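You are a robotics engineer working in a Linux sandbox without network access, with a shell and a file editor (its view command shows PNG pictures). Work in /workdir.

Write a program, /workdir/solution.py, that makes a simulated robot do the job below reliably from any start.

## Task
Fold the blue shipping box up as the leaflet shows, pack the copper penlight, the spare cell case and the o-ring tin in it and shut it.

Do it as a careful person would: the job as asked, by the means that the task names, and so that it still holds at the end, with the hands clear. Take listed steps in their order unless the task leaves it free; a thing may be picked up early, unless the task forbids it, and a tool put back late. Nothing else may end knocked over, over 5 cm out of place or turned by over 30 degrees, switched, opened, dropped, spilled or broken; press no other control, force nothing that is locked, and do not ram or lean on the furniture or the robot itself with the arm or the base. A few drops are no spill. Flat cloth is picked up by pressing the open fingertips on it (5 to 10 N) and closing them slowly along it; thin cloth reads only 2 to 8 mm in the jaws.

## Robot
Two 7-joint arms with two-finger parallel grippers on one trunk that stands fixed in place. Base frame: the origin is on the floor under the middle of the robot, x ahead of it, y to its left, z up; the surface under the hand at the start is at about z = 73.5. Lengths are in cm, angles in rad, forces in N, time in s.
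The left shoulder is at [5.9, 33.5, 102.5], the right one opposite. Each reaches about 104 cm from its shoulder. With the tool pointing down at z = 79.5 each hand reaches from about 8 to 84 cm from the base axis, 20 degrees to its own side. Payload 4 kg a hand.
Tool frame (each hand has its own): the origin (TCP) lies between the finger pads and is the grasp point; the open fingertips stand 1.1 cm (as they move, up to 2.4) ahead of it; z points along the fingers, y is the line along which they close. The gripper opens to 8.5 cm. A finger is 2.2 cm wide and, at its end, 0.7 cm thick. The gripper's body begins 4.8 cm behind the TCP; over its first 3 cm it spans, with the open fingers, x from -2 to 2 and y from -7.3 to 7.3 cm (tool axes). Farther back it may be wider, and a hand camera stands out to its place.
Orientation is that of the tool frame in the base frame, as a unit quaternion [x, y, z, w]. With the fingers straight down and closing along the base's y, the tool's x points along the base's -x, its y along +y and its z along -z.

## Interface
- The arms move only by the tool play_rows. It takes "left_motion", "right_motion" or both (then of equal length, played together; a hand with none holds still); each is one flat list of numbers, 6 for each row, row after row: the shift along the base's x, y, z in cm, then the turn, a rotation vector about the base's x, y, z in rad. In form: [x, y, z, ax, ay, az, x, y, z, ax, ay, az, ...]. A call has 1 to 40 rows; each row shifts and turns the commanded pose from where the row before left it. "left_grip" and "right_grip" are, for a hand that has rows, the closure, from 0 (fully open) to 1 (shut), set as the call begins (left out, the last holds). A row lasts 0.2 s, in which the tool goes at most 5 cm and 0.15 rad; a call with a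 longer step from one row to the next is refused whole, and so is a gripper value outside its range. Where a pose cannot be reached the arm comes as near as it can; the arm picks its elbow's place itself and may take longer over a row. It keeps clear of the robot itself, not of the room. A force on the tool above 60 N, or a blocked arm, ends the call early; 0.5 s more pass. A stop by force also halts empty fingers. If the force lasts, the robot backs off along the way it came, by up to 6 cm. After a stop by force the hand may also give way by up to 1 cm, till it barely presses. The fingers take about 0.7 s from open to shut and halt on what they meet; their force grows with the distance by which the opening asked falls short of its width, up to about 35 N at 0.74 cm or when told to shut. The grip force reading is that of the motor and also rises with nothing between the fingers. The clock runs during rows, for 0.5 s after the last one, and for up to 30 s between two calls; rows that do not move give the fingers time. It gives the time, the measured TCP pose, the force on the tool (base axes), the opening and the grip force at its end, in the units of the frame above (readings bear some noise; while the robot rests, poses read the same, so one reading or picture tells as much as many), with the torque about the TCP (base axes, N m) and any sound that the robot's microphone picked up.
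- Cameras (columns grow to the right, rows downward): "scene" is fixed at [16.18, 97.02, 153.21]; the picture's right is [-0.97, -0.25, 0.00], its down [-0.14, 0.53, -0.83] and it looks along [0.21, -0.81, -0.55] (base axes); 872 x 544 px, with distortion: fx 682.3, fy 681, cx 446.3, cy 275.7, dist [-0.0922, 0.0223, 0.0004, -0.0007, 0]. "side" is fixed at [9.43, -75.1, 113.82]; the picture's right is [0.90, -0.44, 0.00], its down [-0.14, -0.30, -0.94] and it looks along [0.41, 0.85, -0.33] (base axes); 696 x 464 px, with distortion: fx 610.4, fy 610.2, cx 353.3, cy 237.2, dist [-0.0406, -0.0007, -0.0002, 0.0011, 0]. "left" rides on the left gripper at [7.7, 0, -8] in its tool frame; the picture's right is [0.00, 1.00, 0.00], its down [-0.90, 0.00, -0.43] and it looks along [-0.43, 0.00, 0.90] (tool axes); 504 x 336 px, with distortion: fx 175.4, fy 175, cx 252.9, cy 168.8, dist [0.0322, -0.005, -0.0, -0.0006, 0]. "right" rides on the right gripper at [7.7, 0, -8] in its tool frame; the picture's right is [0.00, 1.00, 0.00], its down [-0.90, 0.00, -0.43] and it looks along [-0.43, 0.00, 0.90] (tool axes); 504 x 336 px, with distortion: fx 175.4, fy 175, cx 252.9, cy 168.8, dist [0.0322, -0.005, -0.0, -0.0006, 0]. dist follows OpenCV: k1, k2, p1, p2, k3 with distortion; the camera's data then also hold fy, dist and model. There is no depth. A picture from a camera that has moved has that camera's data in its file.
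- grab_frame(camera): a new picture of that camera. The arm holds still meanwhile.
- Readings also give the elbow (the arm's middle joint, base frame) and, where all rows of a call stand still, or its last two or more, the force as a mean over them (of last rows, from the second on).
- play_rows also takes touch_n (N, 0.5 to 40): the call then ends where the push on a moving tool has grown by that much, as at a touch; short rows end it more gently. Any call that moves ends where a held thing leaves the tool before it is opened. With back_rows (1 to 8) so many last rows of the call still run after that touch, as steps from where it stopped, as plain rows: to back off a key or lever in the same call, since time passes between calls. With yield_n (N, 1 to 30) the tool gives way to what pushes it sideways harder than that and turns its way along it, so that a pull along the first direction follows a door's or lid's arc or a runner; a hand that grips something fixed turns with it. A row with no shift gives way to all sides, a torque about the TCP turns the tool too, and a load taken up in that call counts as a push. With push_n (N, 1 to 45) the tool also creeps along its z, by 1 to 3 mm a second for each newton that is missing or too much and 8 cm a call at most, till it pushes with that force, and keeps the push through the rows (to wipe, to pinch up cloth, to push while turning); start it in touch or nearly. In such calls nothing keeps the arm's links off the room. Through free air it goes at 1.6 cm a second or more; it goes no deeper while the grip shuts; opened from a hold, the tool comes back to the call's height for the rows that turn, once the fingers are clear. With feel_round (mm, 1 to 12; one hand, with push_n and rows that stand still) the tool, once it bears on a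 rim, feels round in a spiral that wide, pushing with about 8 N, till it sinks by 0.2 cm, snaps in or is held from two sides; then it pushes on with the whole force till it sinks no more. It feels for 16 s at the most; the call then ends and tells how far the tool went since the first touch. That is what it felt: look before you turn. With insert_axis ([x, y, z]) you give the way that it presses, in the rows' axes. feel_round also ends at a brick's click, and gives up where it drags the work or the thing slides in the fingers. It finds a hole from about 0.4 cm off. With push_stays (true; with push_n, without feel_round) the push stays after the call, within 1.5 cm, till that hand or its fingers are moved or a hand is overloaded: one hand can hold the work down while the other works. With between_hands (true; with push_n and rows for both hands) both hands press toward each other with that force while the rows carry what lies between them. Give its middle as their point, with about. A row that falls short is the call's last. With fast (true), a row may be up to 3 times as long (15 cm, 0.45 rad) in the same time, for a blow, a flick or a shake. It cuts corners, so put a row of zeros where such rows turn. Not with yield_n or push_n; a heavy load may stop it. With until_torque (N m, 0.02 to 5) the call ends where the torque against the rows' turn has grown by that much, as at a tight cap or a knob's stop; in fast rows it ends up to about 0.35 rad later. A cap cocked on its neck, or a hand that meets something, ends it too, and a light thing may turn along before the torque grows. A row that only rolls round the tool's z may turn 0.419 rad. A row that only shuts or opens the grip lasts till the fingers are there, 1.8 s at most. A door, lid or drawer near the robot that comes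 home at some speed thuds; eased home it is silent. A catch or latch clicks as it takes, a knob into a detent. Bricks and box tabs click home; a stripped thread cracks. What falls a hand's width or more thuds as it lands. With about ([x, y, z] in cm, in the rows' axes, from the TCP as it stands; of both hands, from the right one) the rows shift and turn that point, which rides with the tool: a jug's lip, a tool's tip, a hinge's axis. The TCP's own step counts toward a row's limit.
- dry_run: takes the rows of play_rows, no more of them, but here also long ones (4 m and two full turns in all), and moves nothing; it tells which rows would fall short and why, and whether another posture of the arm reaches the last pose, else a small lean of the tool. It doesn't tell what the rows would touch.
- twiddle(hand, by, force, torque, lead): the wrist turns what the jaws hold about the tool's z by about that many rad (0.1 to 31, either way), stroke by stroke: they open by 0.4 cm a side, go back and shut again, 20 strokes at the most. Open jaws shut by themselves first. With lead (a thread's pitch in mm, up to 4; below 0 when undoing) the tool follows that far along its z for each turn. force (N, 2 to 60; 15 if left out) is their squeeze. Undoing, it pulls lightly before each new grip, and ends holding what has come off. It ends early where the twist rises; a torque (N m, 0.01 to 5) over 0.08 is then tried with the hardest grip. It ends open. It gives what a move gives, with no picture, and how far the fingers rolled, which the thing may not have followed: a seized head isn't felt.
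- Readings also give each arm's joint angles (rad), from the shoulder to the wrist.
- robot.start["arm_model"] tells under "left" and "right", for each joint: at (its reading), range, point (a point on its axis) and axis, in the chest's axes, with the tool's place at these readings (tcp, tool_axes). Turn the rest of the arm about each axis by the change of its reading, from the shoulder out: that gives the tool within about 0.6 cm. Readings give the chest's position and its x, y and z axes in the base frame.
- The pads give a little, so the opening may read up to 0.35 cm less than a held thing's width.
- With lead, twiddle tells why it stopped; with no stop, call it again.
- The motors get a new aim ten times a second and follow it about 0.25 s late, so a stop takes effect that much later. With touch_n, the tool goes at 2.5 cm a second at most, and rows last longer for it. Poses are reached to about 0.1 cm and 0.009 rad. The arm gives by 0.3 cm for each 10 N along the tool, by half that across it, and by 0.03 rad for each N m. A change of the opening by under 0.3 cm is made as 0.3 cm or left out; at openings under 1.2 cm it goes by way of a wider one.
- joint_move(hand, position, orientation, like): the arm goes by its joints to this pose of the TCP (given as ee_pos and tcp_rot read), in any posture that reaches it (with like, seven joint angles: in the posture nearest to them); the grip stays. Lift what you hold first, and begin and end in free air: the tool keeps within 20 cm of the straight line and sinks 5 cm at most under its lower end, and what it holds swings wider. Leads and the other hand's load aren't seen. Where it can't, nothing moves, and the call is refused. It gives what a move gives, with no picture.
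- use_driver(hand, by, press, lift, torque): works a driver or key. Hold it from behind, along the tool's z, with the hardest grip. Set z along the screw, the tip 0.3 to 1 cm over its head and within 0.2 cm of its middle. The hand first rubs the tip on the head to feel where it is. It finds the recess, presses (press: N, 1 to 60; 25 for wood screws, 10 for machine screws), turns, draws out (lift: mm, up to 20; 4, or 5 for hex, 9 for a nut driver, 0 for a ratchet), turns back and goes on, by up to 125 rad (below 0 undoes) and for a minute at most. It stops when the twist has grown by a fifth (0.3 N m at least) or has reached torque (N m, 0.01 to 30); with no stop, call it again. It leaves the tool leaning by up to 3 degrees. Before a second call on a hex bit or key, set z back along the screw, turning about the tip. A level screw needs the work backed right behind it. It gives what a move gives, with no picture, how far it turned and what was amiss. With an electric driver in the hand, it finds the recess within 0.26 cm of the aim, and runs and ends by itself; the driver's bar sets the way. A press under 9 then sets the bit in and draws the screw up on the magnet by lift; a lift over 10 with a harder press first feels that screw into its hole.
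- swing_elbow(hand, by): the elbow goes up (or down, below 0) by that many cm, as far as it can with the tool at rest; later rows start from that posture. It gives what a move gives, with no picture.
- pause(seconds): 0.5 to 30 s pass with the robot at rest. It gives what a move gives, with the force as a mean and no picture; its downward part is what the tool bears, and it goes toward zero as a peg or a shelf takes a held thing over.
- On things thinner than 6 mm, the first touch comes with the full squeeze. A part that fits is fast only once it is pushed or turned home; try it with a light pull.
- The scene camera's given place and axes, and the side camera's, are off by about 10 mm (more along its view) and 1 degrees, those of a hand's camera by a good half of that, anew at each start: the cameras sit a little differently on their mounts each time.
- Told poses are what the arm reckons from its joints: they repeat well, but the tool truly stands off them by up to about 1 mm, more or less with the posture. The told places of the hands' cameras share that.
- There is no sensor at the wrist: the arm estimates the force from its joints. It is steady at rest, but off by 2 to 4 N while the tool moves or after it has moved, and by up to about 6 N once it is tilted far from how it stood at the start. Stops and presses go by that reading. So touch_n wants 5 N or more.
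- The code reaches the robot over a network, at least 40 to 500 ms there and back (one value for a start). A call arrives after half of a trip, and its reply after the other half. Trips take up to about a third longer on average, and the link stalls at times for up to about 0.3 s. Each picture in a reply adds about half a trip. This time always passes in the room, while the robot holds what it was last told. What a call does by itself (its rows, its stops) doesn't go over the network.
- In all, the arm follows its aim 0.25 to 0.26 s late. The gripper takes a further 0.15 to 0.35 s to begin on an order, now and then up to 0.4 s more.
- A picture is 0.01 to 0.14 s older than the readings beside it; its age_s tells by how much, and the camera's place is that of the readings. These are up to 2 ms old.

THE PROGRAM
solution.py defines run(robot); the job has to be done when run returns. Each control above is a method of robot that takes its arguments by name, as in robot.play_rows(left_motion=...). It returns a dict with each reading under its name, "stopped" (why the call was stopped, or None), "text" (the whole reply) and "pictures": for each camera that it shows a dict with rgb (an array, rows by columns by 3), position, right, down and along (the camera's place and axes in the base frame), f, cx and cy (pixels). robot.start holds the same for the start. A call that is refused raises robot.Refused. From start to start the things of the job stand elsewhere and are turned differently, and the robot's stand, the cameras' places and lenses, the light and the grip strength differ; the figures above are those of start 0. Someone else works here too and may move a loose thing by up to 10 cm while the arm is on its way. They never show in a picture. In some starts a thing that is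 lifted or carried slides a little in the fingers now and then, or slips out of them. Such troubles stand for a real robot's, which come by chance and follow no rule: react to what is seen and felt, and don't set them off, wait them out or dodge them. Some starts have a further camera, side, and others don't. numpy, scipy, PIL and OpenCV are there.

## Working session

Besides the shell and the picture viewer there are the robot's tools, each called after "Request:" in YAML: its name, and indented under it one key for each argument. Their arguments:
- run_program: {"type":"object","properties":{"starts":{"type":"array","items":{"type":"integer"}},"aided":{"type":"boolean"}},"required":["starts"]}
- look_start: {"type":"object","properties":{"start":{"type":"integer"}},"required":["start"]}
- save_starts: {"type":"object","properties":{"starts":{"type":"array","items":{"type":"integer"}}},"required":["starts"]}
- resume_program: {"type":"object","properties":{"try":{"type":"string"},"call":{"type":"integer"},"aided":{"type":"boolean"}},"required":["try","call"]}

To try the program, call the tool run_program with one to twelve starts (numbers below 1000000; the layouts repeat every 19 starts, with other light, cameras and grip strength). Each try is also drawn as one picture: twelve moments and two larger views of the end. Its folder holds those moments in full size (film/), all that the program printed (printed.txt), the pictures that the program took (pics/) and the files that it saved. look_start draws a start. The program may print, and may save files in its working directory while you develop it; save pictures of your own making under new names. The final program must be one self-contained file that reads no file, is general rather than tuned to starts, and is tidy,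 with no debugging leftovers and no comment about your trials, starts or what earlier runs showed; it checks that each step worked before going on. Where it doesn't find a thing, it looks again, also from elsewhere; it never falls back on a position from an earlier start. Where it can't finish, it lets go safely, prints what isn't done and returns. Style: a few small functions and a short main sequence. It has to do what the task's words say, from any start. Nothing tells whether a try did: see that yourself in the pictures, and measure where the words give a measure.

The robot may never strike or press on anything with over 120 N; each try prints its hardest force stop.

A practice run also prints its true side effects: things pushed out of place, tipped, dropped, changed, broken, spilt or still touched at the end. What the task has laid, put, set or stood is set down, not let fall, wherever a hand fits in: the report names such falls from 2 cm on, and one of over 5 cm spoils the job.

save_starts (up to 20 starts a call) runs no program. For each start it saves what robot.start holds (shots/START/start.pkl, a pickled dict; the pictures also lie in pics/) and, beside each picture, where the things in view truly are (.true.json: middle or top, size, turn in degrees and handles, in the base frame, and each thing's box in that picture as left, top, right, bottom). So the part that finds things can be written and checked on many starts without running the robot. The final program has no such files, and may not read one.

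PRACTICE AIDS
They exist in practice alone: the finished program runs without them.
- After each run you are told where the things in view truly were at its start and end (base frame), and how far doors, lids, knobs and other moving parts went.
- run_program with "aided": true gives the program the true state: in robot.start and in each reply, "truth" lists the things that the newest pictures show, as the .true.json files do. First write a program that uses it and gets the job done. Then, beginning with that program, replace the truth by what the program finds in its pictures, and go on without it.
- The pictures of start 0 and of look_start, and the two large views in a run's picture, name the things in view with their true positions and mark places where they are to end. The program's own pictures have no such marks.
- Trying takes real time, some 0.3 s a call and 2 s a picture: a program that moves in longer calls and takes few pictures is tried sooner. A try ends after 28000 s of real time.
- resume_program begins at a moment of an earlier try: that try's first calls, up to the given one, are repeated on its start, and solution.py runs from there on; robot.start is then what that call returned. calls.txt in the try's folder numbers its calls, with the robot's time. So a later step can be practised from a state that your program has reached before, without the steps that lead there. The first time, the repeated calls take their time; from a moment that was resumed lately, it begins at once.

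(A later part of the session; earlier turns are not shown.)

```bash
cd /workdir && ls && wc -l src/* && cat src/a_card.py src/b_view.py src/c_rig.py
```

```text
crop.py
dev.py
e1.py
e2.py
geo.py
last.sh
lg.sh
m.py
mk.sh
mont.py
pics
res.py
rig.py
runs
s1.py
shots
showtruth.py
solution.py
src
start0
t1.py
t2.py
t3.py
t4.py
t_ortho.py
vis.py
xlib.py
   94 src/a_card.py
   85 src/b_view.py
  183 src/c_rig.py
   96 src/d_find.py
  470 src/e_steps.py
  102 src/z_dev.py
 1030 total
"""Fold a flat mailer box, pack three things in it and shut it.

Lengths are in cm and angles in degrees. The work frame lies on the table under the
middle of the box's floor: x points to the lid, y to the robot's side of the box, z up.
"""
import re
from collections import namedtuple

import cv2
import numpy as np
from scipy import ndimage
from scipy.optimize import least_squares
from scipy.spatial.transform import Rotation

TABLE = 73.5
CARD = 0.3
FINGER = 1.1
GRIP_HEIGHT = 0.6
NEAR, FAR = 1, -1


class Failed(Exception):
    """A step did not work."""


def cos(angle):
    return np.cos(np.radians(angle))


def sin(angle):
    return np.sin(np.radians(angle))


def wrap(angle, span=360):
    return (angle + span / 2) % span - span / 2


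def turn(vector):
    return Rotation.from_rotvec(vector, degrees=True).as_matrix()


def axes(heading, mirror=1):
    return turn([0, 0, heading]) * [1, mirror, 1]


# ---------------------------------------------------------------- the card

def panel(parent, hinge, outward, corners):
    """A panel's parent, its hinge and points round its rim on the flat blank."""
    ring = np.array(corners + corners[:1], float)
    rim = np.vstack([np.linspace(a, b, int(np.linalg.norm(b - a) / 0.5) + 1, endpoint=False)
                     for a, b in zip(ring, ring[1:])])
    points = np.vstack([np.c_[rim, np.full(len(rim), z)] for z in (0, CARD)])
    return parent, np.array([*hinge, CARD / 2]), np.array([outward[1], -outward[0], 0]), points


def make_panels():
    def both(*half):
        return [*half, *[(x, -y) for x, y in reversed(half)]]

    panels = {
        'floor': panel(None, (0, 0), (1, 0), both((-6.15, 9.15), (6.15, 9.15))),
        'front': panel('floor', (-6.15, 0), (-1, 0), both((-6.15, 9.2), (-10.95, 9.2))),
        'top': panel('front', (-10.95, 0), (-1, 0), both((-10.95, 8.85), (-11.61, 8.85))),
        'inner': panel('top', (-11.61, 0), (-1, 0), both((-11.61, 8.85), (-16.33, 8.65))),
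        'back': panel('floor', (6.15, 0), (1, 0), both((6.15, 9.2), (10.95, 9.2))),
        'lid': panel('back', (10.95, 0), (1, 0), both((10.95, 8.7), (22.27, 8.7))),
        'flap': panel('lid', (22.27, 0), (1, 0), both((22.27, 8.2), (26.27, 7.1)))}
    for s in (NEAR, FAR):
        def half(*corners):
            return [(x, s * y) for x, y in corners]

        panels['side', s] = panel('floor', (0, s * 9.15), (0, s), half((-5.83, 9.15), (-5.83, 14), (5.83, 14), (5.83, 9.15)))
        panels['tab', s] = panel('inner', (-16.33, 0), (-1, 0), half((-16.3, 3.3), (-16.6, 3.3), (-16.6, 6.8), (-16.3, 6.8)))
        panels['wing', s] = panel('lid', (0, s * 8.68), (0, s), half(
            (11.6, 8.68), (12.2, 10.1), (13.3, 11.3), (14.6, 12.15), (16.1, 12.7), (19.9, 12.7), (21.5, 8.68)))
        for e, end in ((-1, 11.7), (1, 11.25)):
            panels['ear', s, e] = panel(('side', s), (e * 5.83, 0), (e, 0), half(
                (e * 5.83, 9.4), (e * 5.83, 13.8), (e * (end - 2), 13.8), (e * end, 12.8), (e * end, 9.4)))
    return panels


PANELS = make_panels()


def card_points(pose, angles, mirror=1):
    """The rim points of each panel in the base frame; pose is x, y and heading."""
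    frames, out = {None: (axes(pose[2], mirror), np.array([*pose[:2], TABLE]))}, []
    for name, (parent, hinge, axis, points) in PANELS.items():
        R, t = frames[parent]
        folded = R @ turn(axis * angles.get(name, 0))
        frames[name] = folded, t + (R - folded) @ hinge
        out.append(points @ folded.T + frames[name][1])
    return out


# ---------------------------------------------------------------- pictures

FINE = 3


class View:
    """A picture with its camera; mount is that camera's shared correction (shift, turn)."""

    def __init__(self, picture, mount, hands=()):
        self.data, self.mount = picture, mount
        self.axes = np.array([picture[key] for key in ('right', 'down', 'along')])
        rgb = picture['rgb'].astype(np.float32)
        grey = rgb[(np.ptp(rgb, axis=2) < 0.22 * rgb.max(2)) & (rgb.min(2) > 60) & (rgb.max(2) < 250)]
        cast = np.median(grey / grey[:, 1:2], axis=0) if len(grey) > 500 else 1
        self.rgb = rgb / cast
        self.blue, self.known, self.distance = self.segment()
        self.known &= self.draw(hands) == 0

    def segment(self):
        """Where the card is, where no finger hides it, and the signed distance to its edge."""
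        r, g, b = cv2.split(cv2.GaussianBlur(self.rgb, (0, 0), 0.8))
        core = cv2.erode(((b > 1.45 * r + 3) & (g > 1.15 * r)).astype(np.float32), np.ones((3, 3)))
        weight = cv2.GaussianBlur(core, (0, 0), 2)
        level = cv2.GaussianBlur(core * (b - r), (0, 0), 2) / (weight + 1e-6)
        share = np.where(weight > 0.01, (b - r) / (level + 1e-6), 0)
        fine = cv2.resize(np.maximum(share, core * 0.6), None, fx=FINE, fy=FINE) > 0.5
        inside, outside = (cv2.distanceTransform(m.astype(np.uint8), cv2.DIST_L2, 5) for m in (fine, ~fine))
        distance = cv2.GaussianBlur(np.where(fine, 0.5 - inside, outside - 0.5), (0, 0), 1.5) / FINE
        dark = (g < 0.8 * np.median(g[core > 0] if core.any() else g)) & (b < 1.35 * r + 3)
        dark = cv2.dilate(cv2.erode(dark.astype(np.uint8), np.ones((4, 4))), np.ones((11, 11)))
        return fine[1::FINE, 1::FINE], dark == 0, distance

    def project(self, points):
        q = ((points - self.data['position']) @ self.axes.T - self.mount[:3]) @ turn(self.mount[3:])
        x, y = np.moveaxis(q[..., :2] / np.maximum(q[..., 2:], 0.2), -1, 0)
        k1, k2, p1, p2, k3 = self.data.get('dist', np.zeros(5))
        r = np.minimum(x * x + y * y, 3.2)
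        gain = 1 + r * (k1 + r * (k2 + r * k3)) + np.clip(2 * (p1 * y + p2 * x), -0.01, 0.01)
        return np.stack([self.data['f'] * (x * gain + p2 * r) + self.data['cx'],
                         self.data.get('fy', self.data['f']) * (y * gain + p1 * r) + self.data['cy']], -1)

    def draw(self, bodies, scale=1):
        """The mask of some convex bodies."""
        mask = np.zeros(np.multiply(self.blue.shape, scale), np.uint8)
        for points in bodies:
            pixels = ((self.project(points) + 0.5) * scale - 0.5) * 8
            cv2.fillConvexPoly(mask, cv2.convexHull(pixels.round().astype(np.int32)), 1, shift=3)
        return mask

    def outline(self, bodies):
        """Which of the bodies' points lie in sight on their common outline."""
        pixels = self.project(np.vstack(bodies))
        inner = cv2.erode(cv2.dilate(self.draw(bodies, FINE), np.ones((9, 9))), np.ones((11, 11)))
        return (sample(inner, pixels, FINE) < 0.5) & (sample(self.known[3:-3, 3:-3], pixels - 3) > 0.9)

    def misses(self, points):
        return sample(self.distance, self.project(points), FINE, 'nearest')

    def match(self, bodies):
        """How many more card pixels than other pixels the bodies cover."""
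        covered = self.blue[(self.draw(bodies) > 0) & self.known]
        return 2 * np.count_nonzero(covered) - covered.size


def sample(image, pixels, scale=1, mode='constant'):
    where = np.moveaxis((pixels[..., ::-1] + 0.5) * scale - 0.5, -1, 0)
    return ndimage.map_coordinates(image, where, float, order=1, mode=mode)


def fit_outline(views, shape, start, spread):
    """Fit shape(values) to the card's edge in the views; gives the values and the share of edge met."""
    values = start = np.array(start, float)
    for reach in (6, 2, 0.7, 0.5):
        chosen = [view.outline(shape(values)) for view in views]

        def misses(trial):
            points = np.vstack(shape(trial))
            return np.concatenate([view.misses(points[c]) for view, c in zip(views, chosen)])

        values = least_squares(lambda v: np.r_[misses(v), (v - start) / spread], values, loss='cauchy',
                               f_scale=reach, x_scale=spread, ftol=1e-4, max_nfev=15).x
    met = np.abs(misses(values)) < 1.5
    return values, met.sum() / max(met.size, 40)


# ---------------------------------------------------------------- the arms

def tip(width):
    """How far the fingertips stand ahead of the TCP."""
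    return np.sqrt(5.75 ** 2 - (width / 2 - 0.57) ** 2) - 3.3


def P(x, y, z, camera, lean=(0, 0), edge=(0, 0)):
    """A fingertip pose: its place, the hand camera's bearing, the hand's lean along x and y,
    and which point of the fingertips, from their middle, is at that place."""
    return np.array([x, y, z, camera, *lean, *edge], float)


class Arm:
    def __init__(self, rig, name):
        self.rig, self.name = rig, name
        self.side = 1 if name == 'left' else -1
        self.width, self.mount = self.read('width'), np.zeros(6)
        self.aim, self.at = self.measured(), None

    def read(self, key):
        return np.array(self.rig.reply[f'{self.name}_{key}'])

    def measured(self):
        return self.read('ee_pos'), Rotation.from_quat(self.read('tcp_rot'))

    def force(self):
        return self.read('wrist_force') @ self.rig.axes

    def middle(self):
        """The camera's bearing with the wrist in the middle of its range."""
        return wrap(self.rig.mirror * (-35 * self.side - self.rig.pose[2]) + 90) - 90

    def to_base(self, pose):
        frame = self.rig.axes @ turn([-pose[5], pose[4], 0])
        x, z = frame @ [cos(pose[3]), sin(pose[3]), 0], -frame[:, 2]
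        place = self.rig.to_base(pose[:3]) + frame @ [-pose[6], -pose[7], tip(self.width)]
        return place, Rotation.from_matrix(np.c_[x, np.cross(z, x), z])

    def to_work(self, place, rotation):
        up = rotation.apply([0, 0, -1]) @ self.rig.axes
        lean = up[:2] / (np.hypot(*up[:2]) + 1e-9) * np.degrees(np.arccos(min(up[2], 1)))
        x, y, _ = turn([lean[1], -lean[0], 0]) @ (rotation.apply([1, 0, 0]) @ self.rig.axes)
        point = self.rig.to_work(place + rotation.apply([0, 0, tip(self.width)]))
        return self.in_range(P(*point, np.degrees(np.arctan2(y, x)), lean))

    def in_range(self, pose):
        return np.r_[pose[:3], self.middle() + wrap(pose[3] - self.middle()), pose[4:]]

    def plan(self, path, step=3.4):
        """TCP poses, one to a row, along a path of fingertip poses."""
        poses = []
        for goal in map(self.in_range, path):
            for count in range(int(np.linalg.norm((goal - self.at)[:3]) / step) + 2, 300):
                leg = [self.to_base(pose) for pose in np.linspace(self.at, goal, count)]
                shifts, turns = np.linalg.norm(np.reshape(differences(leg), (-1, 2, 3)), axis=2).T
                if shifts.max() < 3.4 and turns.max() < (0.13 if shifts.max() > 1e-6 else 0.4):
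                    break
            poses += leg if turns.max() > 0.13 else leg[1:]
            self.at = goal
        return poses

    def move(self, *path, width=None, grip=None, step=3.4, wait=0):
        """Follow a path; the fingers go to width, or squeeze a thing of that width with grip 1."""
        orders = {}
        if width is not None:
            self.width = width
            orders[f'{self.name}_grip'] = grip or float(np.clip(1 - width / 8.5, 0, 1))
        poses = self.plan(path or [self.at], step)
        self.rig.play({self: poses + poses[-1:] * wait}, **orders)

    def approach(self, *path, **how):
        """Move through free air and note the arm's sag, which the next move takes out."""
        self.move(*path, wait=1, **how)
        self.aim = self.measured()

    def raised(self, height):
        return np.r_[self.at[:2], max(height, self.at[2]), self.at[3:]]

    def route(self, goal, height):
        """A path that rolls the wrist where it stands and comes down on the goal from a height."""
        up = self.raised(height)
        roll = [P(*up[:3], up[3]), P(*up[:3], goal[3])] if abs(self.in_range(goal)[3] - up[3]) > 40 else [up]
        return [*roll, np.r_[goal[:2], height, goal[3:]], goal]

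    def fingers(self):
        """Blocks round the two fingers."""
        (place, rotation), half = self.measured(), self.read('width') / 2
        return [place + rotation.apply([(x, side * (half + y), tip(2 * half) + z) for x in (-1.6, 1.6)
                                        for y in (-0.5, 1.6) for z in (0.4, -4)]) for side in (1, -1)]


def differences(poses):
    return [np.r_[q - p, (b * a.inv()).as_rotvec()] for (p, a), (q, b) in zip(poses, poses[1:])]


class Rig:
    """The robot, the work frame and what is known of the card."""

    def __init__(self, robot):
        self.robot, self.reply, self.heard = robot, robot.start, ''
        self.arms = [Arm(self, 'left'), Arm(self, 'right')]
        self.angles, self.places, self.free = {}, {}, None

    def set_frame(self, pose, mirror=None):
        self.pose, self.mirror = np.array(pose, float), mirror or self.mirror
        self.axes = axes(pose[2], self.mirror)
        self.back, self.front = self.arms[::self.mirror]
        for arm in self.arms:
            arm.at = arm.to_work(*arm.aim)

    def to_base(self, point):
        return point @ self.axes.T + [*self.pose[:2], TABLE]

    def to_work(self, point):
        return (point - np.array([*self.pose[:2], TABLE])) @ self.axes

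    def above(self, spot, height, camera):
        """An upright pose over a place given in the base frame."""
        return P(*self.to_work(np.r_[spot[:2], 0])[:2], height, camera)

    def ahead(self):
        """The bearing that points away from the robot."""
        return -self.mirror * self.pose[2]

    def middle(self):
        return self.to_base(np.array([MIDDLE, 0, 0]))[:2]

    def other(self, arm):
        return self.arms[arm is self.arms[0]]

    def note(self, reply):
        self.reply = reply
        self.heard += str(reply.get('heard') or '')

    def play(self, plans, **orders):
        """Send the arms through their TCP poses; raises Failed where an arm is held up."""
        row, count = 0, max(map(len, plans.values()))
        plans = {arm: plans.get(arm, [arm.aim]) for arm in self.arms}
        while row < count:
            motions = {}
            for arm, poses in plans.items():
                poses = [arm.aim] + (poses + poses[-1:] * count)[row:min(row + 40, count)]
                if poses[-1] is not arm.aim:
                    motions[f'{arm.name}_motion'] = np.ravel(differences(poses)).tolist()
                arm.aim = poses[-1]
            self.note(self.robot.play_rows(**motions, **orders))
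            stopped = self.reply['stopped'] or next((key for key in self.reply if 'out of reach' in key), '')
            row, orders = row + 40, {}
            if stopped:
                for arm in self.arms:
                    arm.aim = arm.measured()
                if 'left the tool' not in stopped:
                    self.set_frame(self.pose)
                    raise Failed(stopped)
                done = re.search(r'row (\d+)', stopped)
                row = min(row - 41 + int(done[1]) if done else row, count - 1)

    def move(self, paths, **orders):
        self.play({arm: arm.plan(path) for arm, path in paths.items()}, **orders)

    def card(self, pose=None, changes=()):
        return card_points(self.pose if pose is None else pose, {**self.angles, **dict(changes)}, self.mirror)

    def place_arm(self, arm, pose):
        """Go to a pose by the joints, into a posture with the elbow out and the wrist free."""
        arm.at = arm.in_range(pose)
        place, rotation = arm.to_base(arm.at)
        roll = np.radians(arm.middle() - arm.at[3]) * arm.side * self.mirror
        self.note(self.robot.joint_move(hand=arm.name, position=place.tolist(), orientation=rotation.as_quat().tolist(),
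                                        like=[-0.2, 0.5, -0.8, 1.45, 0.35, 1.35, float(roll)]))
        for each in self.arms:
            each.aim = each.measured()
        self.set_frame(self.pose)

    def pause(self, seconds):
        self.note(self.robot.pause(seconds=seconds))

    def look(self, *arms):
        return [View(self.robot.grab_frame(camera=arm.name)['pictures'][arm.name], arm.mount, arm.fingers())
                for arm in arms or self.arms]
```

```bash
cd /workdir && cat src/d_find.py src/z_dev.py && cat mk.sh res.py lg.sh last.sh dev.py
```

```text
# ---------------------------------------------------------------- finding things

CELL = 0.25
GRID = np.stack(np.meshgrid(np.arange(5, 90, CELL), np.arange(-60, 60, CELL), indexing='ij'), -1)
MIDDLE = 4.85

Thing = namedtuple('Thing', 'name length width height hues saturation patch slot')
THINGS = (Thing('copper penlight', 9.4, 2.0, 2.0, (5, 27), 0.5, (9.4, 2.0, 1.0), (3.25, 2.0)),
          Thing('spare cell case', 7.2, 4.0, 1.9, (105, 170), 0.28, (7.5, 4.4, 1.0), (-1.1, 3.4)),
          Thing('o-ring tin', 4.9, 4.9, 1.8, (42, 66), 0.35, (3.7, 3.7, 1.8), (-0.2, -4.9)))


def from_above(view, image, height=0):
    """An image of the view as it lies on the grid, on a level plane at some height."""
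    pixels = view.project(np.dstack([GRID, np.full(GRID.shape[:2], TABLE + height)]))
    return cv2.remap(image.astype(np.float32), pixels.astype(np.float32), None, cv2.INTER_LINEAR)


def vote(views, test, height=0):
    """For each grid cell, the share of the views of it in which it passes a test."""
    total = sum(from_above(view, np.dstack([test(view) & view.known, view.known]), height) for view in views)
    return total[..., 0] / np.maximum(total[..., 1], 1)


def footprint(bodies):
    mask = np.zeros(GRID.shape[:2], np.uint8)
    for points in bodies:
        cells = ((points[:, :2] - GRID[0, 0]) / CELL)[:, ::-1].round().astype(np.int32)
        cv2.fillConvexPoly(mask, cv2.convexHull(cells), 1)
    return mask > 0


def clearance(free):
    return cv2.distanceTransform(free.astype(np.uint8), cv2.DIST_L2, 5) * CELL


def contours(mask):
    return cv2.findContours(mask.astype(np.uint8), cv2.RETR_EXTERNAL, cv2.CHAIN_APPROX_NONE)[0]


def thing_points(thing, place):
    corners = np.array([[1, 1], [1, -1], [-1, -1], [-1, 1]]) * [thing.length / 2, thing.width / 2]
    return corners @ axes(place[2])[:2, :2].T + place[:2]


def plain(view):
    """Pixels of the bare grey table."""
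    rgb = cv2.GaussianBlur(view.rgb, (0, 0), 1.2) + 5
    slope = np.hypot(*np.gradient(np.log(rgb.mean(2))))
    return (np.ptp(rgb, axis=2) < 0.14 * rgb.max(2)) & (slope < 0.025)


def find_thing(views, thing, floor=0):
    """The thing's x, y and bearing from the patch of its colour that is nearest to it in size."""
    def coloured(view):
        hue, saturation, value = cv2.split(cv2.cvtColor(cv2.GaussianBlur(view.rgb, (0, 0), 0.7), cv2.COLOR_RGB2HSV))
        mask = (hue > thing.hues[0]) & (hue < thing.hues[1]) & (saturation > thing.saturation) & (value > 30)
        mask = cv2.morphologyEx((mask & view.known).astype(np.uint8), cv2.MORPH_CLOSE, np.ones((5, 5)))
        for contour in contours(mask):
            if cv2.contourArea(contour) < 20000:
                cv2.fillConvexPoly(mask, cv2.convexHull(contour), 1)
        return mask > 0

    warm = vote(views, lambda view: view.rgb[..., 0] > 1.2 * view.rgb[..., 2])
    found = []
    for contour in contours(vote(views, coloured, floor + thing.patch[2]) > 0.45):
        points = GRID[contour[:, 0, 1], contour[:, 0, 0]].astype(np.float32)
        centre, size, bearing = cv2.minAreaRect(points)
        misfit = np.abs(np.sort(size)[::-1] + CELL - thing.patch[:2]).sum() / sum(thing.patch[:2])
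        if misfit < 0.25:
            ring = np.abs(clearance(~footprint([points])) - 2) < 0.7
            found.append((misfit + warm[ring].mean() / 2, *centre, bearing + 90 * (size[0] < size[1])))
    return np.array(min(found)[1:]) if found and min(found)[0] < 0.35 else None


def search_card(views, angles, mirror):
    """The card's rough pose, wherever it lies on the table."""
    seen = vote(views, lambda view: view.blue) - vote(views, lambda view: ~view.blue)
    centre, found = np.array(GRID.shape[:2]) // 2, []
    for heading in range(0, 360, 4):
        card = footprint(card_points([*GRID[tuple(centre)], heading], angles, mirror))
        pattern = 2.0 * card - (clearance(~card) < 1.5)
        score = cv2.filter2D(seen[::2, ::2], -1, pattern[::2, ::2], borderType=cv2.BORDER_CONSTANT)
        found.append((score.max(), *GRID[::2, ::2].reshape(-1, 2)[score.argmax()], heading))
    return np.array(max(found)[1:])


def free_table(views, bodies):
    """The stretch of bare table on which the bodies lie, with their own places counted as bare."""
    share = np.maximum(vote(views, plain), clearance(~footprint(bodies)) < 2)
    bare = ~ndimage.binary_propagation(ndimage.binary_opening(share < 0.4), mask=share < 0.9)
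    bare = clearance(clearance(bare) < 4) < 4
    labels = ndimage.label(bare)[0]
    return labels == np.median(labels[footprint(bodies[:1])])


# ================= DEV LAYER
import pickle, traceback, sys
np.set_printoptions(precision=2,suppress=True,linewidth=200)
def log(*a):
    with open('log.txt','a') as f: f.write(' '.join(map(str,a))+'\n')
def fmt(v,n=2): return ','.join(f'{x:.{n}f}' for x in v)
class Spy:
    def __init__(s,robot): s.r=robot; s.start=robot.start; s.Refused=robot.Refused; s.n=0; s.T={}; s.shown={}; s.rig=None; s.shots=[]; s.upd(robot.start)
    def upd(s,o):
        s.fresh={t['name'].replace('blue shipping box','').strip() or 'box':t for t in o.get('truth',[])}; s.T.update(s.fresh)
    def names(s):
        m=getattr(s.rig,'mirror',1); N={'front wall':'front','wall top':'top','inner wall':'inner','back wall':'back','lid':'lid','lid flap':'flap'}
        for w,k in (('left',m),('right',-m)): N.update({f'{w} side':('side',k),f'{w} front ear':('ear',k,-1),f'{w} back ear':('ear',k,1),f'{w} lid wing':('wing',k)})
        return N
    def state(s):
        out=[]; b=s.fresh.get('box'); g=s.rig
        if b and hasattr(g,'pose'):
            d=g.to_work(np.array(b['centre'])); dy=g.mirror*wrap(b['yaw']+90-g.pose[2])
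            now=np.r_[d[:2],dy/5,b['tilt']/5]
            if np.abs(now-s.shown.get('box',9)).max()>.14: out.append(f"box {fmt(d[:2],1)} {dy:.0f}"+(f" tilt{b['tilt']}" if b['tilt'] else '')); s.shown['box']=now
        for k,v in s.names().items():
            if k in s.fresh and abs(s.fresh[k]['now']-s.shown.get(k,0))>1.9: out.append(f"{short(v)}={s.fresh[k]['now']:.0f}"); s.shown[k]=s.fresh[k]['now']
        return '| '+' '.join(out)
    def __getattr__(s,name):
        def call(**kw):
            o=getattr(s.r,name)(**kw); s.n+=1; s.upd(o); g=s.rig
            st=[f for f in traceback.extract_stack() if f.name not in('call','play','move','approach','look','<listcomp>','<lambda>','pause','place_arm')][-1]
            t=f'[{s.n}] {o.get("time",0):.0f}s {st.name}'
            if name=='grab_frame':
                t+=' look '+kw['camera'][0]
                if hasattr(g,'pose'):
                    s.shots.append(dict(n=s.n,cam=kw['camera'],truth=dict(s.T),fresh=list(s.fresh),pose=g.pose,mirror=g.mirror,angles=dict(g.angles),mounts={a.name:a.mount.copy() for a in g.arms},widths=[a.width for a in g.arms],stack=[f.name for f in traceback.extract_stack()][-7:]))
                    pickle.dump(s.shots,open('shots.pkl','wb'))
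            else:
                old=g.reply; g.reply=o
                for a in g.arms:
                    if a.name+'_motion' in kw or kw.get('hand')==a.name:
                        p,R=a.measured(); pw,Rw=a.to_base(a.at); loc=Rw.inv().apply(g.to_base(a.at[:3])-pw); loc[2]=tip(a.read('width'))
                        t+=f" {'b' if a is g.back else 'f'}:{fmt(g.to_work(p+R.apply(loc)))} F {fmt(a.force(),0)} w{a.read('width'):.1f}"
                        j=a.read('joint angles')
                        if (np.abs(j)>[2.85,2,2.85,2.35,2.85,1.9,2.85]).any() or j[3]<.4 or name=='joint_move': t+=' J '+fmt(j)
                    elif np.abs(a.force()).max()>6: t+=f' (oth {fmt(a.force(),0)})'
                g.reply=old
            for key in o:
                if not key.startswith(('left_','right_','chest','left joints','right joints','stopped in','stops so')) and key not in('text','time','truth','pictures') and o[key]: t+=f' !! {key}: {o[key]}'
            log(t,s.state())
            return o
        return call
_init=Rig.__init__
def _new(self,robot): robot.rig=self; _init(self,robot)
Rig.__init__=_new
def short(v):
    if isinstance(v,str): return {'front':'FW','top':'TOP','inner':'IW','back':'BW','lid':'LID','flap':'FLAP'}[v]
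    return ('n' if v[1]>0 else 'f')+{'side':'S','wing':'W','ear':'E'}[v[0]]+('' if len(v)<3 else 'b' if v[2]>0 else 'f')
def dev(main):
    def wrapped(robot):
        try: main(Spy(robot))
        except Exception: log(traceback.format_exc()[-900:])
    return wrapped
_fit=fit_outline
def fit_outline(*a):
    v,q=_fit(*a); log('   fit',fmt(v[:3]),fmt(v[3:],2 if len(a[0])>2 else 0),f'met {q:.2f}'); return v,q
_find=find_thing
def find_thing(views,thing,*a):
    p=_find(views,thing,*a); t=SPY[0].T.get(thing.name,{}); log('   find',thing.name,None if p is None else fmt(p),'true',t.get('centre'),t.get('yaw',0)+90,t.get('tilt')); return p
_locate=locate
def locate(rig,views,names=()):
    ok=_locate(rig,views,names); s=rig.robot; N={v:k for k,v in s.names().items()}; b=s.T.get('box')
    if b: log('   err',fmt(rig.to_work(np.array(b['centre']))[:2]),f"{wrap(b['yaw']+90-rig.pose[2]):.1f}",*[f"{short(n)} {rig.angles[n]:.0f}/{s.T.get(N[n],{}).get('now',-1):.0f}" for n in names])
    return ok
SPY=[]
def print(*a): log('PRINT',*a)
def dev(main):
    def wrapped(robot):
        SPY[:]=[Spy(robot)]
        try: main(SPY[0])
        except Exception: log(traceback.format_exc()[-900:])
    return wrapped
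import zlib,base64
STEP=[0]; RESUME=None; STOP=99; TRIES=[9]
_attempt=attempt; _survey=survey; _inspect=inspect
def survey(rig):
    if RESUME is None: return _survey(rig)
    S=pickle.loads(zlib.decompress(base64.b64decode(RESUME)))
    rig.angles,rig.free,rig.heard=S['angles'],S['free'],S['heard']; rig.places=dict(zip(THINGS,S['places']))
    for a,m,w in zip(rig.arms,S['mounts'],S['widths']): a.mount[:]=m; a.width=w
    rig.set_frame(S['pose'],S['mirror']); rig.skip=S['step']; rig.robot.n=S['n']
def attempt(rig,what,step,*a,**k):
    STEP[0]+=1
    if STEP[0]<getattr(rig,'skip',0): return
    if STEP[0]>STOP: raise SystemError('stop')
    log(f'== step {STEP[0]} call {rig.robot.n}',what)
    S=dict(step=STEP[0],n=rig.robot.n,angles=rig.angles,free=rig.free,heard=rig.heard,places=[rig.places[t] for t in THINGS],mounts=[a.mount for a in rig.arms],widths=[a.width for a in rig.arms],pose=rig.pose,mirror=rig.mirror)
    open(f'state{STEP[0]}.txt','w').write(base64.b64encode(zlib.compress(pickle.dumps(S))).decode())
    n=[0]
    def counted():
        n[0]+=1
        if n[0]>TRIES[0]: raise SystemError('no more tries')
        step()
    return _attempt(rig,what,counted,*a,**k)
#!/bin/bash
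# mk.sh [main-file]: dev build
cat /workdir/src/[a-z]_*.py ${1:-/dev/null} > /workdir/solution.py; echo 'run=dev(run)' >> /workdir/solution.py; python3 -c "import sys; sys.path.insert(0,'/workdir'); import solution"
# res.py rundir step [stop] [tries]: build solution.py resuming at that step
import sys,pickle,zlib,base64,os
t=open(f'/workdir/runs/{sys.argv[1]}/state{sys.argv[2]}.txt').read(); S=pickle.loads(zlib.decompress(base64.b64decode(t)))
extra=open('/workdir/extra.py').read() if len(sys.argv)>5 else ''
open('/workdir/m.py','w').write(f'RESUME="{t}"\nSTOP={sys.argv[3] if len(sys.argv)>3 else 99}\nTRIES[0]={sys.argv[4] if len(sys.argv)>4 else 9}\n'+extra)
os.system('/workdir/mk.sh /workdir/m.py'); print('resume',sys.argv[1],'call',S['n'])
#!/bin/bash
d=${1:+/workdir/runs/$1}; grep -v ' look [lr] | $' ${d:-$(/workdir/last.sh)}/log.txt | cut -c1-${2:-260}
#!/bin/bash
ls -d /workdir/runs/* | tail -${1:-1}
import sys,glob,json,time,os
src=''.join(open(f).read() for f in sorted(glob.glob('/workdir/src/[a-y]_*.py')))
exec(compile(src,'core','exec'))
from vis import load
np.set_printoptions(precision=2,suppress=True,linewidth=200)
def truth0(s):
    T={}
    for f in glob.glob(f'/workdir/shots/{s%19}/pics/*.true.json'):
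        for t in json.load(open(f))['things']: T[t['name']]=t
    return T
def overlay(v,bodies,sc=2):
    im=cv2.resize(v.data['rgb'],None,fx=sc,fy=sc,interpolation=cv2.INTER_CUBIC)
    k=cv2.resize(v.known.astype(np.uint8),None,fx=sc,fy=sc)==0
    im[k]=im[k]*.7+np.array([50,0,0])
    d=cv2.resize(v.distance,im.shape[1::-1])<0
    cs,_=cv2.findContours(d.astype(np.uint8),cv2.RETR_LIST,cv2.CHAIN_APPROX_NONE); cv2.drawContours(im,cs,-1,(255,255,0),1)
    c=v.outline(bodies); P=np.vstack(bodies)
    for p,m in zip(v.project(P[c]),v.misses(P[c])):
        cv2.circle(im,tuple((((p+.5)*sc-.5)*8).astype(int).tolist()),12,(0,255,0) if abs(m)<1.5 else (255,0,0),-1,cv2.LINE_AA,3)
    return im
def show(ims,cols=2):
    ims=list(ims)
    while len(ims)%cols: ims.append(ims[0]*0)
    cv2.imwrite('/tmp/m.png',np.vstack([np.hstack(ims[i:i+cols]) for i in range(0,len(ims),cols)])[:,:,::-1])
def fingers(pic,w):
    C=np.array([pic[k] for k in ('right','down','along')]).T
    Rt=C@np.array([[0,1,0],[-.903,0,-.43],[-.43,0,.903]]); place=pic['position']-Rt@[7.7,0,-8]; half=w/2
    return [place+np.array([(x, side * (half + y), tip(2 * half) + z) for x in (-1.6, 1.6) for y in (-0.5, 1.6) for z in (0.4, -4)])@Rt.T for side in (1,-1)]
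def sub(f,a,b):
    f='/workdir/src/'+[x for x in os.listdir('/workdir/src') if x.startswith(f+'_')][0]; s=open(f).read(); assert s.count(a)==1,(f,a,s.count(a)); open(f,'w').write(s.replace(a,b))
```

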